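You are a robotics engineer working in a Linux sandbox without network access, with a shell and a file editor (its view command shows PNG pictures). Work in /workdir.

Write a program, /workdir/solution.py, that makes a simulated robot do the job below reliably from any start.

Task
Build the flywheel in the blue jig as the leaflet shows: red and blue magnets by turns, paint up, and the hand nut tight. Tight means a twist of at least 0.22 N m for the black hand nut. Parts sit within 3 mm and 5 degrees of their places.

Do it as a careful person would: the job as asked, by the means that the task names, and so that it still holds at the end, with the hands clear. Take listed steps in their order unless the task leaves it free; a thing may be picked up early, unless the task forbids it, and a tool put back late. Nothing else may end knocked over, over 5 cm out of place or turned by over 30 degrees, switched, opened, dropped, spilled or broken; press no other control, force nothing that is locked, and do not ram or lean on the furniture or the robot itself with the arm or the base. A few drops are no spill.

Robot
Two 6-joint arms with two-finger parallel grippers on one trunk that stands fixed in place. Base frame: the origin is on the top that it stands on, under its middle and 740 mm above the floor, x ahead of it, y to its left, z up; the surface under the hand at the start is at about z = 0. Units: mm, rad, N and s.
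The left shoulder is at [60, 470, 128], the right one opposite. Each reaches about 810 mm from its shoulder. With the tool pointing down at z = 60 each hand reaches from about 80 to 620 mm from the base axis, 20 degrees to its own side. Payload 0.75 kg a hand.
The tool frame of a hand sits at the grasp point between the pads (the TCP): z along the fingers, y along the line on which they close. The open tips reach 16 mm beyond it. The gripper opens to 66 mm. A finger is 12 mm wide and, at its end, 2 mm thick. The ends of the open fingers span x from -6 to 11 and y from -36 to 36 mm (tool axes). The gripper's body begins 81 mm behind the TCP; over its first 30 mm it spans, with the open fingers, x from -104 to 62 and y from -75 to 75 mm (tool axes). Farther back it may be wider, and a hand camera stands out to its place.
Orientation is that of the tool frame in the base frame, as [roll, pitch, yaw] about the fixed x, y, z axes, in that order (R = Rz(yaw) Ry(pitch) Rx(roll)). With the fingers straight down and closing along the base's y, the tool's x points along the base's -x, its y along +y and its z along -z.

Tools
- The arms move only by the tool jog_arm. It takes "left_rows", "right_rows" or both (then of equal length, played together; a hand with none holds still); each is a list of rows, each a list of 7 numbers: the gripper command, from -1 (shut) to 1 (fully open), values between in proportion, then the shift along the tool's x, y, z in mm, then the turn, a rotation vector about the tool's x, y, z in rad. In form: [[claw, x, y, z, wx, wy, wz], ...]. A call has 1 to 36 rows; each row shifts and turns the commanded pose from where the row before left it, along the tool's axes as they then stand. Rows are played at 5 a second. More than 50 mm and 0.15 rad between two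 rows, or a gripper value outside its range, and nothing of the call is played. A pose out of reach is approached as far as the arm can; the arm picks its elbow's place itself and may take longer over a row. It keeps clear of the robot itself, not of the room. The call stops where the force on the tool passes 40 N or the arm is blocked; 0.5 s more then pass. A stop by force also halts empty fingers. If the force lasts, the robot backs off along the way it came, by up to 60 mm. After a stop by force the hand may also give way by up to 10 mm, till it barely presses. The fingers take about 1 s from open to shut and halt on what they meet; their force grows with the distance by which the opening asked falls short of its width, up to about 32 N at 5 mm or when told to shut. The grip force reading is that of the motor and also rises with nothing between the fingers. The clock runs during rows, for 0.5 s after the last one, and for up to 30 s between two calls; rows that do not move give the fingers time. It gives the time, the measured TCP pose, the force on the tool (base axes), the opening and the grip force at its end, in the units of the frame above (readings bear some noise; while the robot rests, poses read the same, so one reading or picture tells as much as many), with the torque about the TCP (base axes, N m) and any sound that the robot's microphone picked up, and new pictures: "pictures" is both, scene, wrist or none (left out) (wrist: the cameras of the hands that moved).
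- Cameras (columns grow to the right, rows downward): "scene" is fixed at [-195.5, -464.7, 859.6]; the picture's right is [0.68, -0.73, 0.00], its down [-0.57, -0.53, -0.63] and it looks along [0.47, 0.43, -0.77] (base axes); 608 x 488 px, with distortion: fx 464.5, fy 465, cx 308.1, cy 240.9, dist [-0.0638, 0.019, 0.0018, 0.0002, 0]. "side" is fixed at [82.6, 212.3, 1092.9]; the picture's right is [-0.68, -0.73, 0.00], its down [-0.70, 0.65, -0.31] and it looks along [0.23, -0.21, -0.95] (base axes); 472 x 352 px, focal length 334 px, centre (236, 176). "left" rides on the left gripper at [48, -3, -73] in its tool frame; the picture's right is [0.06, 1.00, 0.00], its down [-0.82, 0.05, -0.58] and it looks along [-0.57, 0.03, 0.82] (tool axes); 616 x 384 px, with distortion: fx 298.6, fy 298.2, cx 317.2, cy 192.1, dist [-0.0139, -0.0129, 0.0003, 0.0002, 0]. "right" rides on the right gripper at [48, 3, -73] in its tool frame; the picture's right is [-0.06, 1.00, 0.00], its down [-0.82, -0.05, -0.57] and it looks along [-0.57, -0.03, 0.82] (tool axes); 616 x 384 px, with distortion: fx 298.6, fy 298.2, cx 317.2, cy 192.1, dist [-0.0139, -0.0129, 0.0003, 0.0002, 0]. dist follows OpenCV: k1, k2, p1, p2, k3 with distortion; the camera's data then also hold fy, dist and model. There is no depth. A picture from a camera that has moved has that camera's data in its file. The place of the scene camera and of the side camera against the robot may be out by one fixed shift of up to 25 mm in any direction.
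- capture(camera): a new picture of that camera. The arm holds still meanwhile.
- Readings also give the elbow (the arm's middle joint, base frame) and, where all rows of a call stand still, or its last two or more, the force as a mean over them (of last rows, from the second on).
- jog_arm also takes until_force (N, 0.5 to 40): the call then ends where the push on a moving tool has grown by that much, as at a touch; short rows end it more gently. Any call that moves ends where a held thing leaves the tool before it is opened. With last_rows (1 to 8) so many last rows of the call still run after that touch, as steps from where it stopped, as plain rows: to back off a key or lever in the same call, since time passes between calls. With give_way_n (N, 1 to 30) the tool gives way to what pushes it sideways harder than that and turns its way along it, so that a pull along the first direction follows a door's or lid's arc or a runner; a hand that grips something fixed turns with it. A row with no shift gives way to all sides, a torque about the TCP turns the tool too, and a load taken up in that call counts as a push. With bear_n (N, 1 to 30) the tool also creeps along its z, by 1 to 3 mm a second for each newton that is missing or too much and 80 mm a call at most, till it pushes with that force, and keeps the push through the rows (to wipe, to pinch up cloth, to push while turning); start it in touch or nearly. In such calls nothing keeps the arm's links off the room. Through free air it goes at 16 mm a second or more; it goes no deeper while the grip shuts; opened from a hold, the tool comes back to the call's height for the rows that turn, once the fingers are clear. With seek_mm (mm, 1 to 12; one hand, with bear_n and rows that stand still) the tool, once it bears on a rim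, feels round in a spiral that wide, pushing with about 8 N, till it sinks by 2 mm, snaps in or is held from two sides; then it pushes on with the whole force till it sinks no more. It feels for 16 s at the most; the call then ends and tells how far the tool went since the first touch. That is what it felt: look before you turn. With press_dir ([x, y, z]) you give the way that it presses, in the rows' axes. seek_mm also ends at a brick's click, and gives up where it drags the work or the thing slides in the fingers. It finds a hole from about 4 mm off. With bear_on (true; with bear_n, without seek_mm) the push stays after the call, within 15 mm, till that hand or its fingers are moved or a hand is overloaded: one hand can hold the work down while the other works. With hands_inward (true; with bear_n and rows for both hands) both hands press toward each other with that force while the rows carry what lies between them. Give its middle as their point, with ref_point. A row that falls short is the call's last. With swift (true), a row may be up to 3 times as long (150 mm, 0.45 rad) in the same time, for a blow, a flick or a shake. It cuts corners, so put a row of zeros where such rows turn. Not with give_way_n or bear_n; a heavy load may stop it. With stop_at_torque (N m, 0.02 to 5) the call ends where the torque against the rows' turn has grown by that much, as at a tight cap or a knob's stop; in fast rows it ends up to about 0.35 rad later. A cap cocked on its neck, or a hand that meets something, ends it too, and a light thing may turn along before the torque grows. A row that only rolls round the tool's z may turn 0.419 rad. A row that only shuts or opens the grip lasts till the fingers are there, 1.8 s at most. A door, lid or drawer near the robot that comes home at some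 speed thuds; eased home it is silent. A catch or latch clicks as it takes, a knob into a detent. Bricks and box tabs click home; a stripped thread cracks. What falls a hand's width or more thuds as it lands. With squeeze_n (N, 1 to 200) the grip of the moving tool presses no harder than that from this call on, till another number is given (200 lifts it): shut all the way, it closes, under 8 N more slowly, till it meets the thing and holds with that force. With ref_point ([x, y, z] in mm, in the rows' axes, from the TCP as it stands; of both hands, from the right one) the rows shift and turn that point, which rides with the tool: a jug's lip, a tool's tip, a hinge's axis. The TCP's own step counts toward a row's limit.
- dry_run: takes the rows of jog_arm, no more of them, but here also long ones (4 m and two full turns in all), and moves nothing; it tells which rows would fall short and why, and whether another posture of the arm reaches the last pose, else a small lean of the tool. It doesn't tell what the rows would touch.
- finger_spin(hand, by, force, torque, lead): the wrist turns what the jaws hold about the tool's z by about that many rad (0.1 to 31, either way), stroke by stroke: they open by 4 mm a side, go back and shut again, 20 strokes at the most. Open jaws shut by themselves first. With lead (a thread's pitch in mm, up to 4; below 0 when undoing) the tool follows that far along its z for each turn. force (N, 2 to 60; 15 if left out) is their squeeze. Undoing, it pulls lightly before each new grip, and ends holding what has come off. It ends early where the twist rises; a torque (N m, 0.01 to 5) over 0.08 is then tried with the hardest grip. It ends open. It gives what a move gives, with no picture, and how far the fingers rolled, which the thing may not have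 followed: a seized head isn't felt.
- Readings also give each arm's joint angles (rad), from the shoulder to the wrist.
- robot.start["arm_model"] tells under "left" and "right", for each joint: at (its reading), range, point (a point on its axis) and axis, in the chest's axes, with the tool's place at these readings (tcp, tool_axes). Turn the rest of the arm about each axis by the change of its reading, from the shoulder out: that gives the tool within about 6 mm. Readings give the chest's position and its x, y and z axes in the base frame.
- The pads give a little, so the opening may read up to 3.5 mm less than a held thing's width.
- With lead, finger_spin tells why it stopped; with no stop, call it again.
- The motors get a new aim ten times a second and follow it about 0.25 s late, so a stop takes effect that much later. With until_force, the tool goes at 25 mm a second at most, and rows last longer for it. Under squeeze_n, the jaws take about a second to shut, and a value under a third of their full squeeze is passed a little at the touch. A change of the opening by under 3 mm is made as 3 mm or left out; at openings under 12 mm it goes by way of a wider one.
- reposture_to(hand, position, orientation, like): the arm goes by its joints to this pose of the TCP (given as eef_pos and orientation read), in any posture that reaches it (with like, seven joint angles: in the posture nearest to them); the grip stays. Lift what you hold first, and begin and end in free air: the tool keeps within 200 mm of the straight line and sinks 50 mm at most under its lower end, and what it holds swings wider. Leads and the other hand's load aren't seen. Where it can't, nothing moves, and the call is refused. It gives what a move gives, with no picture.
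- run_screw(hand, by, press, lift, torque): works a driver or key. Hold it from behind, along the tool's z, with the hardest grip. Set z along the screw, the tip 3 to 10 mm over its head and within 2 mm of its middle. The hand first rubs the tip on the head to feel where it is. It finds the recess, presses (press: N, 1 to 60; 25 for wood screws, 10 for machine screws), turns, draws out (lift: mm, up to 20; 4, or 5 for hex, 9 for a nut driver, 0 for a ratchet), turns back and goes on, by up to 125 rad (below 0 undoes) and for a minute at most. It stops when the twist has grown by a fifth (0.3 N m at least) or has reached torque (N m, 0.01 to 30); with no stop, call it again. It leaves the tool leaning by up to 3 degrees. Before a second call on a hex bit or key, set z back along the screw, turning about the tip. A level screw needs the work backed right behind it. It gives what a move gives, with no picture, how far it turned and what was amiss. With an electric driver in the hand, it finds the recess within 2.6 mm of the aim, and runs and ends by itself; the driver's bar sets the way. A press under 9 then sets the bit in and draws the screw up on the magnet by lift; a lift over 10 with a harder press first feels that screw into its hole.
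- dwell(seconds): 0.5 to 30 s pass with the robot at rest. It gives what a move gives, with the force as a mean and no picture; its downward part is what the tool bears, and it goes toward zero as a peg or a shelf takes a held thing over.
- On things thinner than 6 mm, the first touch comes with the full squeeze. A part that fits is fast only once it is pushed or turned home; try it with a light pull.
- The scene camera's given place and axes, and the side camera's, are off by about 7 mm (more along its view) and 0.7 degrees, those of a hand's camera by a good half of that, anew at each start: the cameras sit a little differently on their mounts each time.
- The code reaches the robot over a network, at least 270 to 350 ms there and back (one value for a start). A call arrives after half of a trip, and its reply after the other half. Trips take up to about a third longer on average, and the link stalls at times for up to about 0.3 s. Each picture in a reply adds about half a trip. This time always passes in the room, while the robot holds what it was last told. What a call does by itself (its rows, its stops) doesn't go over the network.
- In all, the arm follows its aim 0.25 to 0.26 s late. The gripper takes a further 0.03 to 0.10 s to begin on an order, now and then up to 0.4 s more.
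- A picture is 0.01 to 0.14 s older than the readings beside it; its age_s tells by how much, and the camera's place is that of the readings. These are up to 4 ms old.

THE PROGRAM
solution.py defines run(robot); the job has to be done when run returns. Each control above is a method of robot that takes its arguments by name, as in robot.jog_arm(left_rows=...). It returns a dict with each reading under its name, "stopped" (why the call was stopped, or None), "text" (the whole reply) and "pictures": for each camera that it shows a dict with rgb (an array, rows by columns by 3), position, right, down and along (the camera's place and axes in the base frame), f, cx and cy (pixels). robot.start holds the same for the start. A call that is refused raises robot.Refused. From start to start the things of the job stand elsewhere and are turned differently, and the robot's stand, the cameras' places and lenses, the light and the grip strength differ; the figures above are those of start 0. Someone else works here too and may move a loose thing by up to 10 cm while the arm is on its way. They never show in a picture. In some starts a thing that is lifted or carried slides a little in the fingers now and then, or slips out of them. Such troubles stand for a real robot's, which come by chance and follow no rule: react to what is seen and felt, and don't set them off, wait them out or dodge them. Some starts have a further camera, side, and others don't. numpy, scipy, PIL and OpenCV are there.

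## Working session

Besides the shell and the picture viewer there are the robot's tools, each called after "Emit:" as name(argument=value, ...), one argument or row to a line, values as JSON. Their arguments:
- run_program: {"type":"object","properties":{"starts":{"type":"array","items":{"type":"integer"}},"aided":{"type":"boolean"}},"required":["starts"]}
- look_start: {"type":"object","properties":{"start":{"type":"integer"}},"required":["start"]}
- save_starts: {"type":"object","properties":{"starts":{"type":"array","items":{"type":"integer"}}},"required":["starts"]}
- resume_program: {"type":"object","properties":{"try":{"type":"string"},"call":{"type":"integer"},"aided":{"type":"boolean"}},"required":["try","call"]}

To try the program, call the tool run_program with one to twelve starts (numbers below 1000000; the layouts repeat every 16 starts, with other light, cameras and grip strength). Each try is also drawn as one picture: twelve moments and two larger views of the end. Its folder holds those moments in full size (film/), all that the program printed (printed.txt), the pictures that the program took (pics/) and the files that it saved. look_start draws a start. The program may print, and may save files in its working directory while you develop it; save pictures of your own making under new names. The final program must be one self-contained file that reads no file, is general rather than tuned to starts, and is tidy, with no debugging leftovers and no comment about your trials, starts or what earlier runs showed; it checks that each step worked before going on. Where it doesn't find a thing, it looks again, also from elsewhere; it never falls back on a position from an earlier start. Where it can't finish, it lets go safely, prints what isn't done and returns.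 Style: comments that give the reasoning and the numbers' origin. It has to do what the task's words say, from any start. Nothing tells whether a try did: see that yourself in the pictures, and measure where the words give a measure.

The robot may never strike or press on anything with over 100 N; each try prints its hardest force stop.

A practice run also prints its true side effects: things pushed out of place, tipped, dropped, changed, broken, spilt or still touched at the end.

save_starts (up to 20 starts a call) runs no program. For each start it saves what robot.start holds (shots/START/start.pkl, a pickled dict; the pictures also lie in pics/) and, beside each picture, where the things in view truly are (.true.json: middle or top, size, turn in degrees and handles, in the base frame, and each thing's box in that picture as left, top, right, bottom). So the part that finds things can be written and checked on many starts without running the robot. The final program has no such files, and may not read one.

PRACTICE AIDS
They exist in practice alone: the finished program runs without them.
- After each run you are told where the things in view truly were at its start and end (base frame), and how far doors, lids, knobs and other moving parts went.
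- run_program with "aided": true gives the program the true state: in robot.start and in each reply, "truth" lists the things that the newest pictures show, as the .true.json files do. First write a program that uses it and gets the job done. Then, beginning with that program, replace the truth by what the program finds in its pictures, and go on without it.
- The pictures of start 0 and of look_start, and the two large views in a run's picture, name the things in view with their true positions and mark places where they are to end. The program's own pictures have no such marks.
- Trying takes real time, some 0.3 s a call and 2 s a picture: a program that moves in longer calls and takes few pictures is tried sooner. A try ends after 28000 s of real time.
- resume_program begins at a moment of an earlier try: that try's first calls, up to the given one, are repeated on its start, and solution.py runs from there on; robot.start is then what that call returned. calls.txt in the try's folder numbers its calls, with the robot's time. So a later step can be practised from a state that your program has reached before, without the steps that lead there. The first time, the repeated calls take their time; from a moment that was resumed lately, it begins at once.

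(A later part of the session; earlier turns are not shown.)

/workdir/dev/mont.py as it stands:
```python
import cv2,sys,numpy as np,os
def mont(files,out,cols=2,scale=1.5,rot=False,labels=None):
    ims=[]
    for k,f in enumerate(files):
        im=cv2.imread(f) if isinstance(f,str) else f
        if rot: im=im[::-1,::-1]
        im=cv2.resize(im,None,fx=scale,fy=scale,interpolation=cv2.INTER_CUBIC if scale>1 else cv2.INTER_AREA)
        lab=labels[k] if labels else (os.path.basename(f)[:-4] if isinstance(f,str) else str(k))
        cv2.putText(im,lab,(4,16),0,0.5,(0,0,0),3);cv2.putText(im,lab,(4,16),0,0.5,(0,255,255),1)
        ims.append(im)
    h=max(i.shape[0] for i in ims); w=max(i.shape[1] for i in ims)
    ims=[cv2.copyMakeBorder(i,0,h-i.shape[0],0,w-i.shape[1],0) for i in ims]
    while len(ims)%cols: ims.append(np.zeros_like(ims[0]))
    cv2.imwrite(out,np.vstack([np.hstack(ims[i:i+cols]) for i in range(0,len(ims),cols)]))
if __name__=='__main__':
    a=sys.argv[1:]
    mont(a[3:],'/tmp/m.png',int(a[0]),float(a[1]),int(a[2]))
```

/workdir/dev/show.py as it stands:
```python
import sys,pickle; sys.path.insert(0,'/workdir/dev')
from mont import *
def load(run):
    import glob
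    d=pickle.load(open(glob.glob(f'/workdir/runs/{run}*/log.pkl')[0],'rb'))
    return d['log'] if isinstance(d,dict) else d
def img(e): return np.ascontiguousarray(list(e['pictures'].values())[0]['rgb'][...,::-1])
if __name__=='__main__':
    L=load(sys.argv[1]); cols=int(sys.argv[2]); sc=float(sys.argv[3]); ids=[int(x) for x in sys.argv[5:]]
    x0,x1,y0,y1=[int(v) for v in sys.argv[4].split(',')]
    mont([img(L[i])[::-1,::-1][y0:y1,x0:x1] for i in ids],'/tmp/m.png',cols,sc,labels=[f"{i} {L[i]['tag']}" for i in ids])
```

View /tmp/m.png

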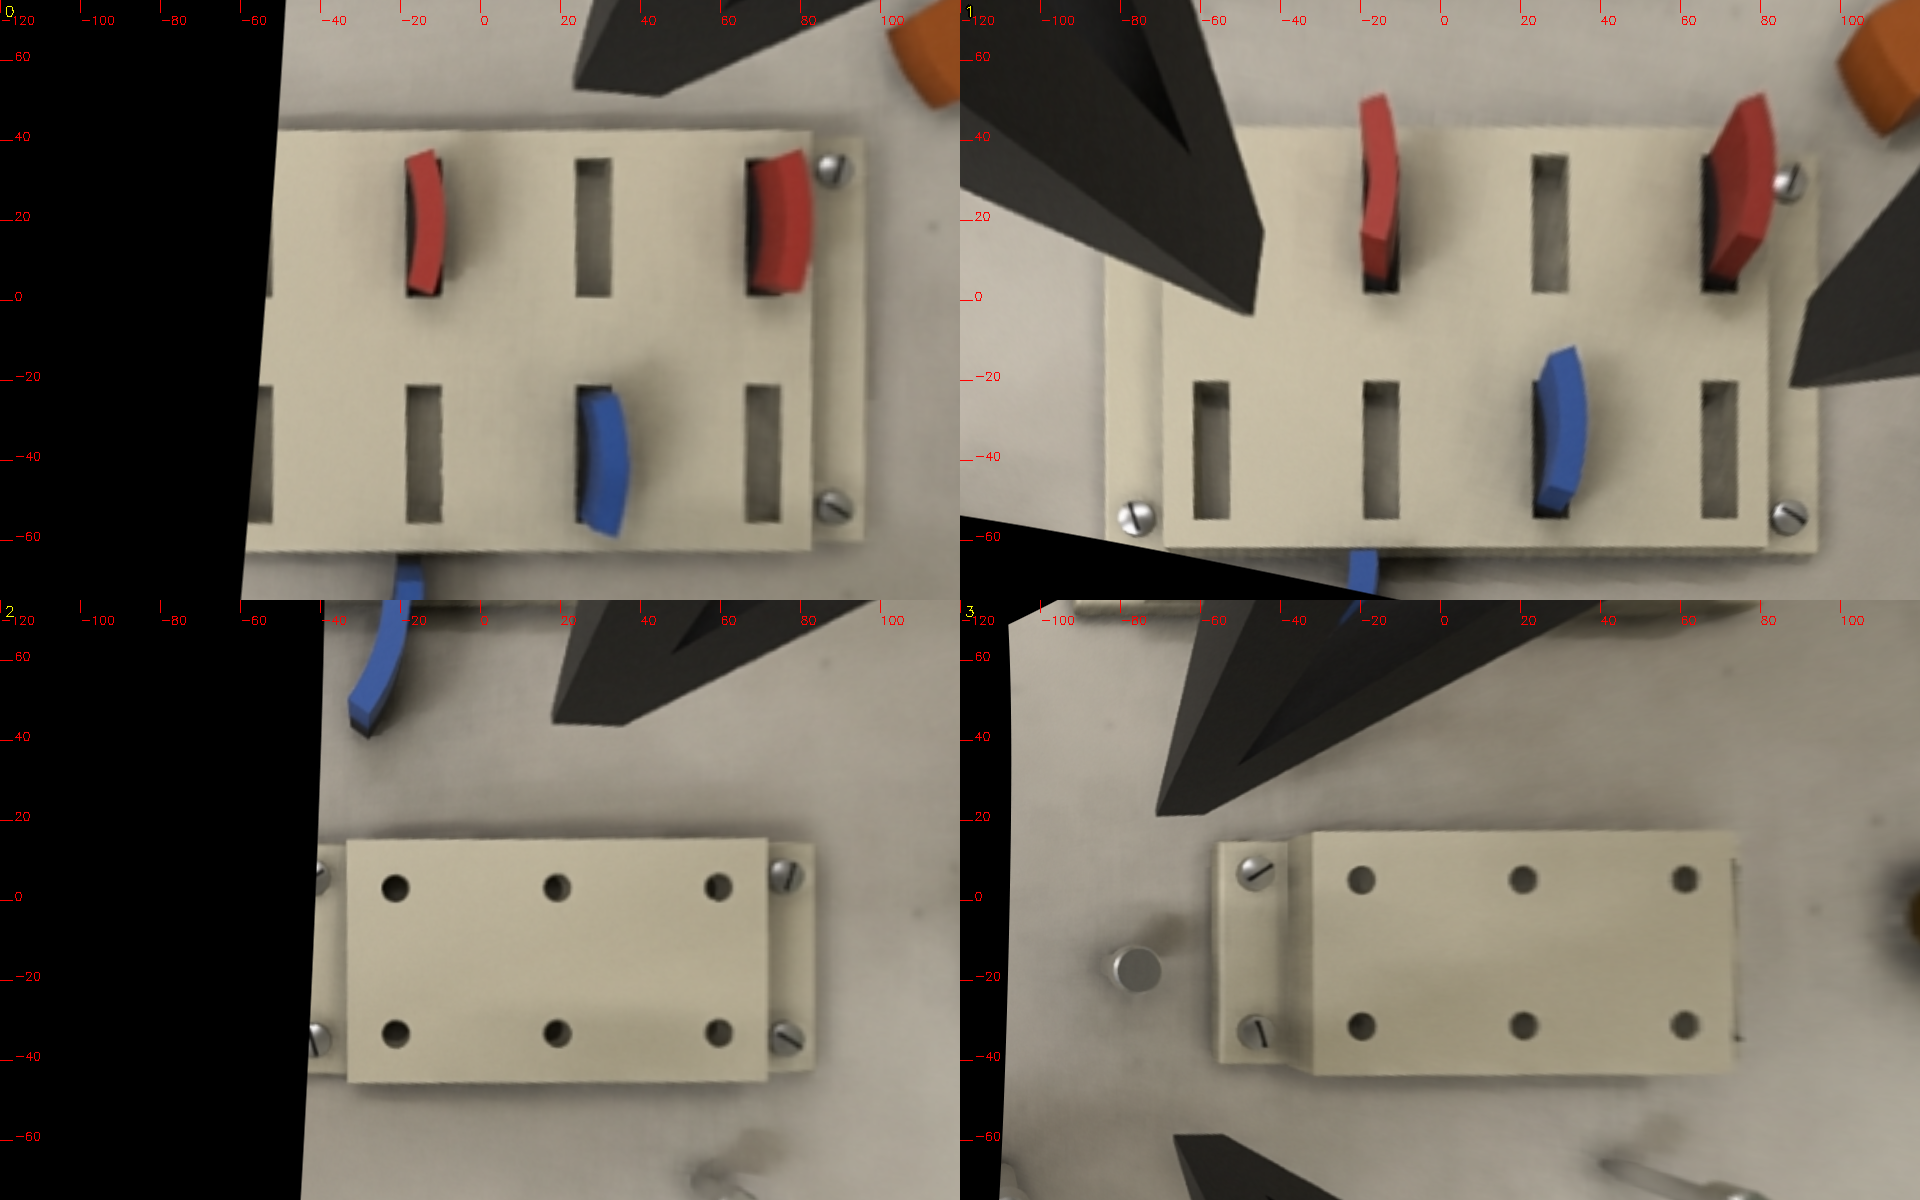

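View /tmp/m1.png

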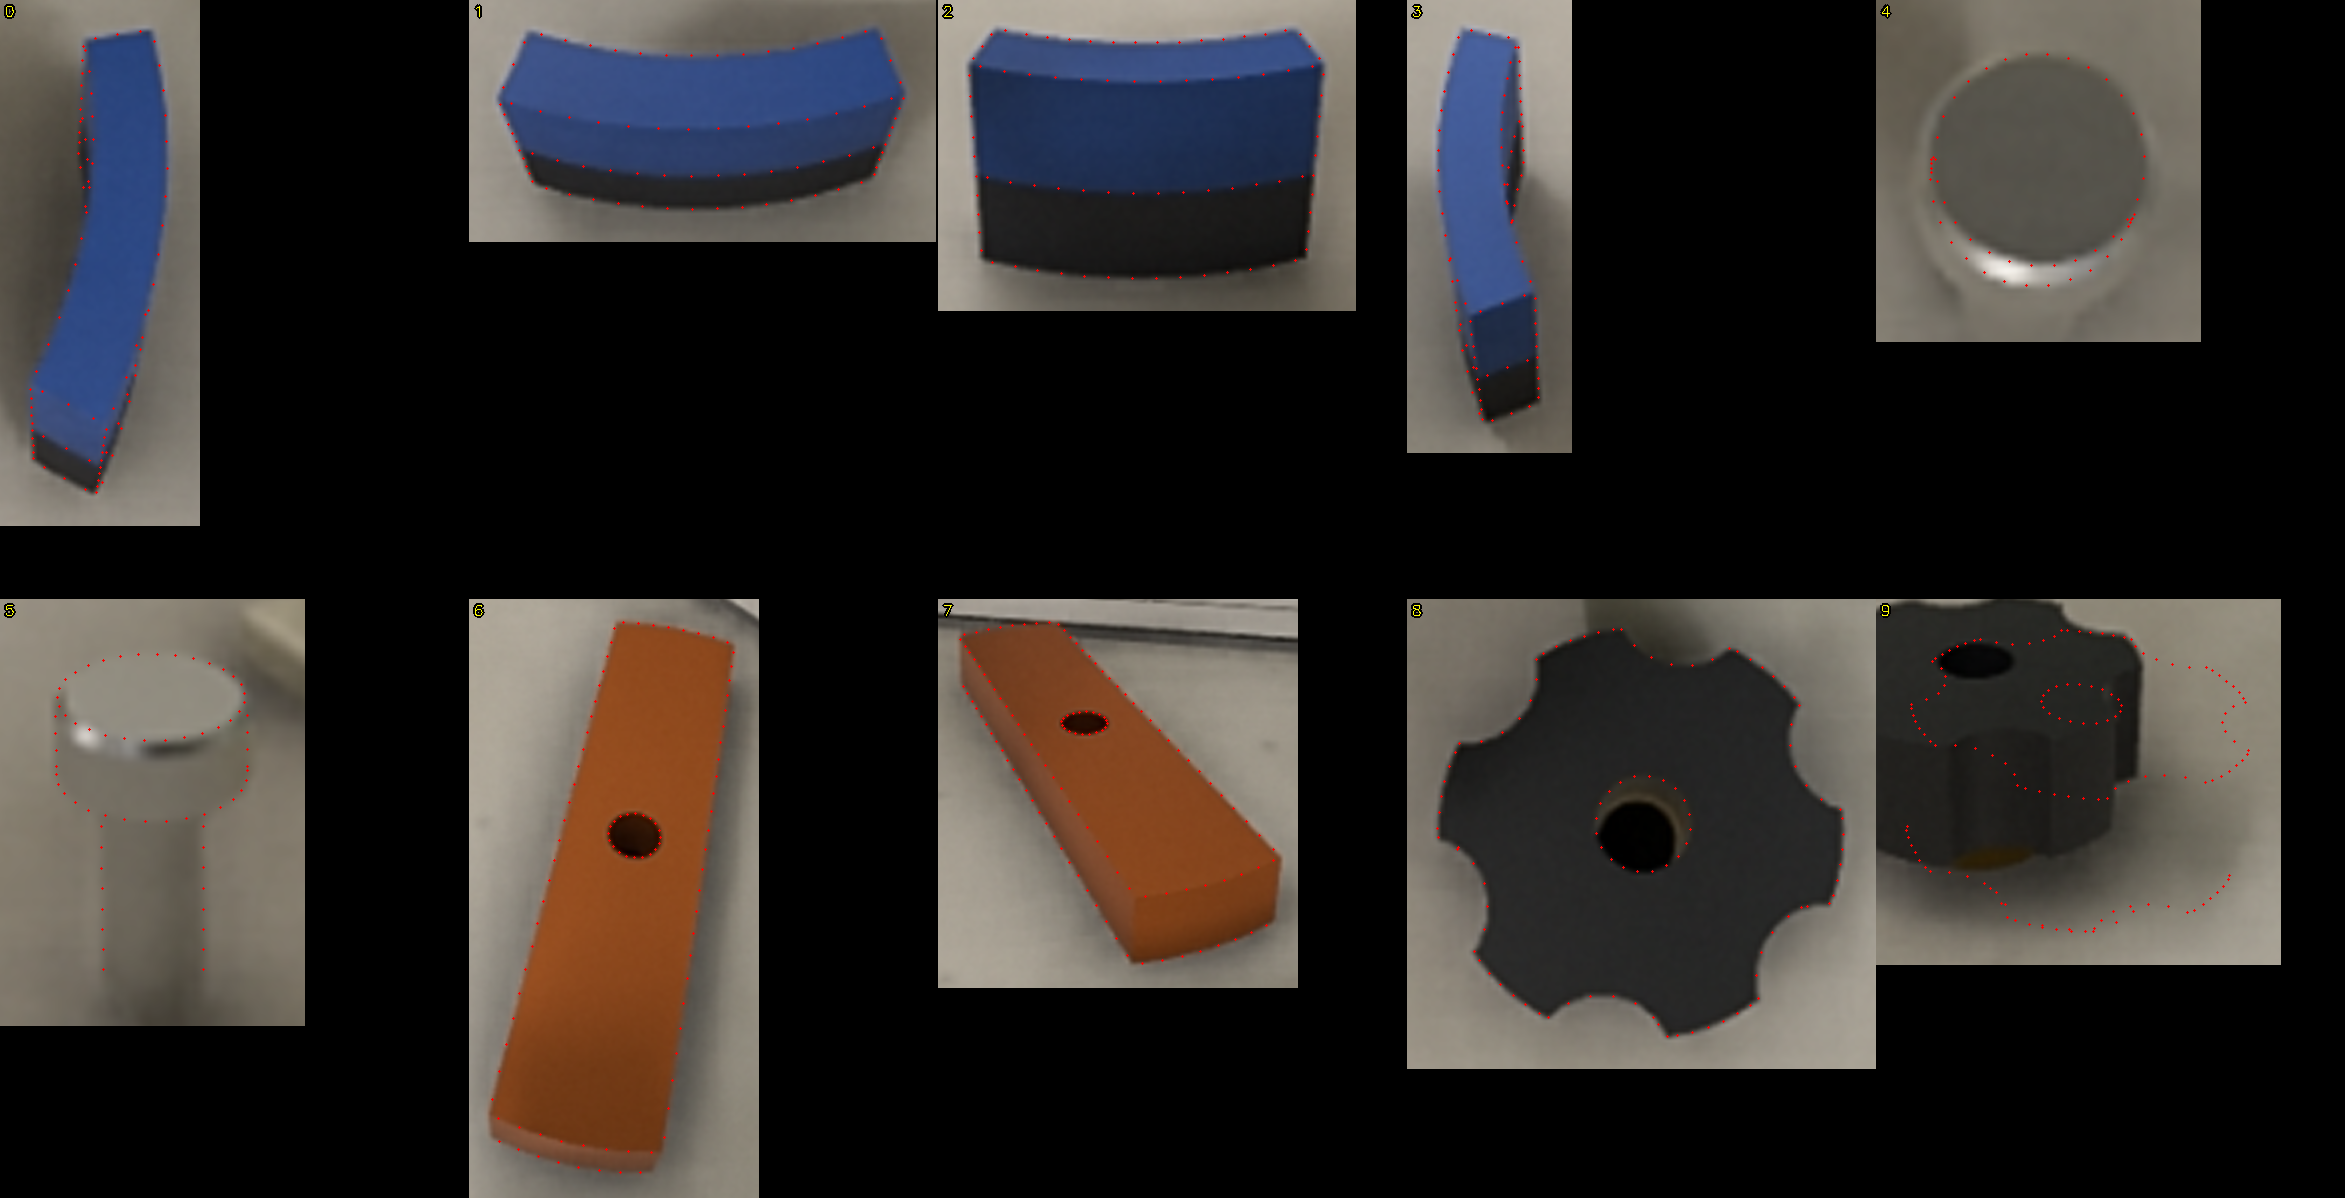

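```bash
cd /workdir
cd dev; python3 show.py 006_start2 4 0.8 0,616,0,384 0 2 4 6 8 10 12 14 16 1 3 5 7 9 11 13 15 17 18 20
```

```text
(no output)
```

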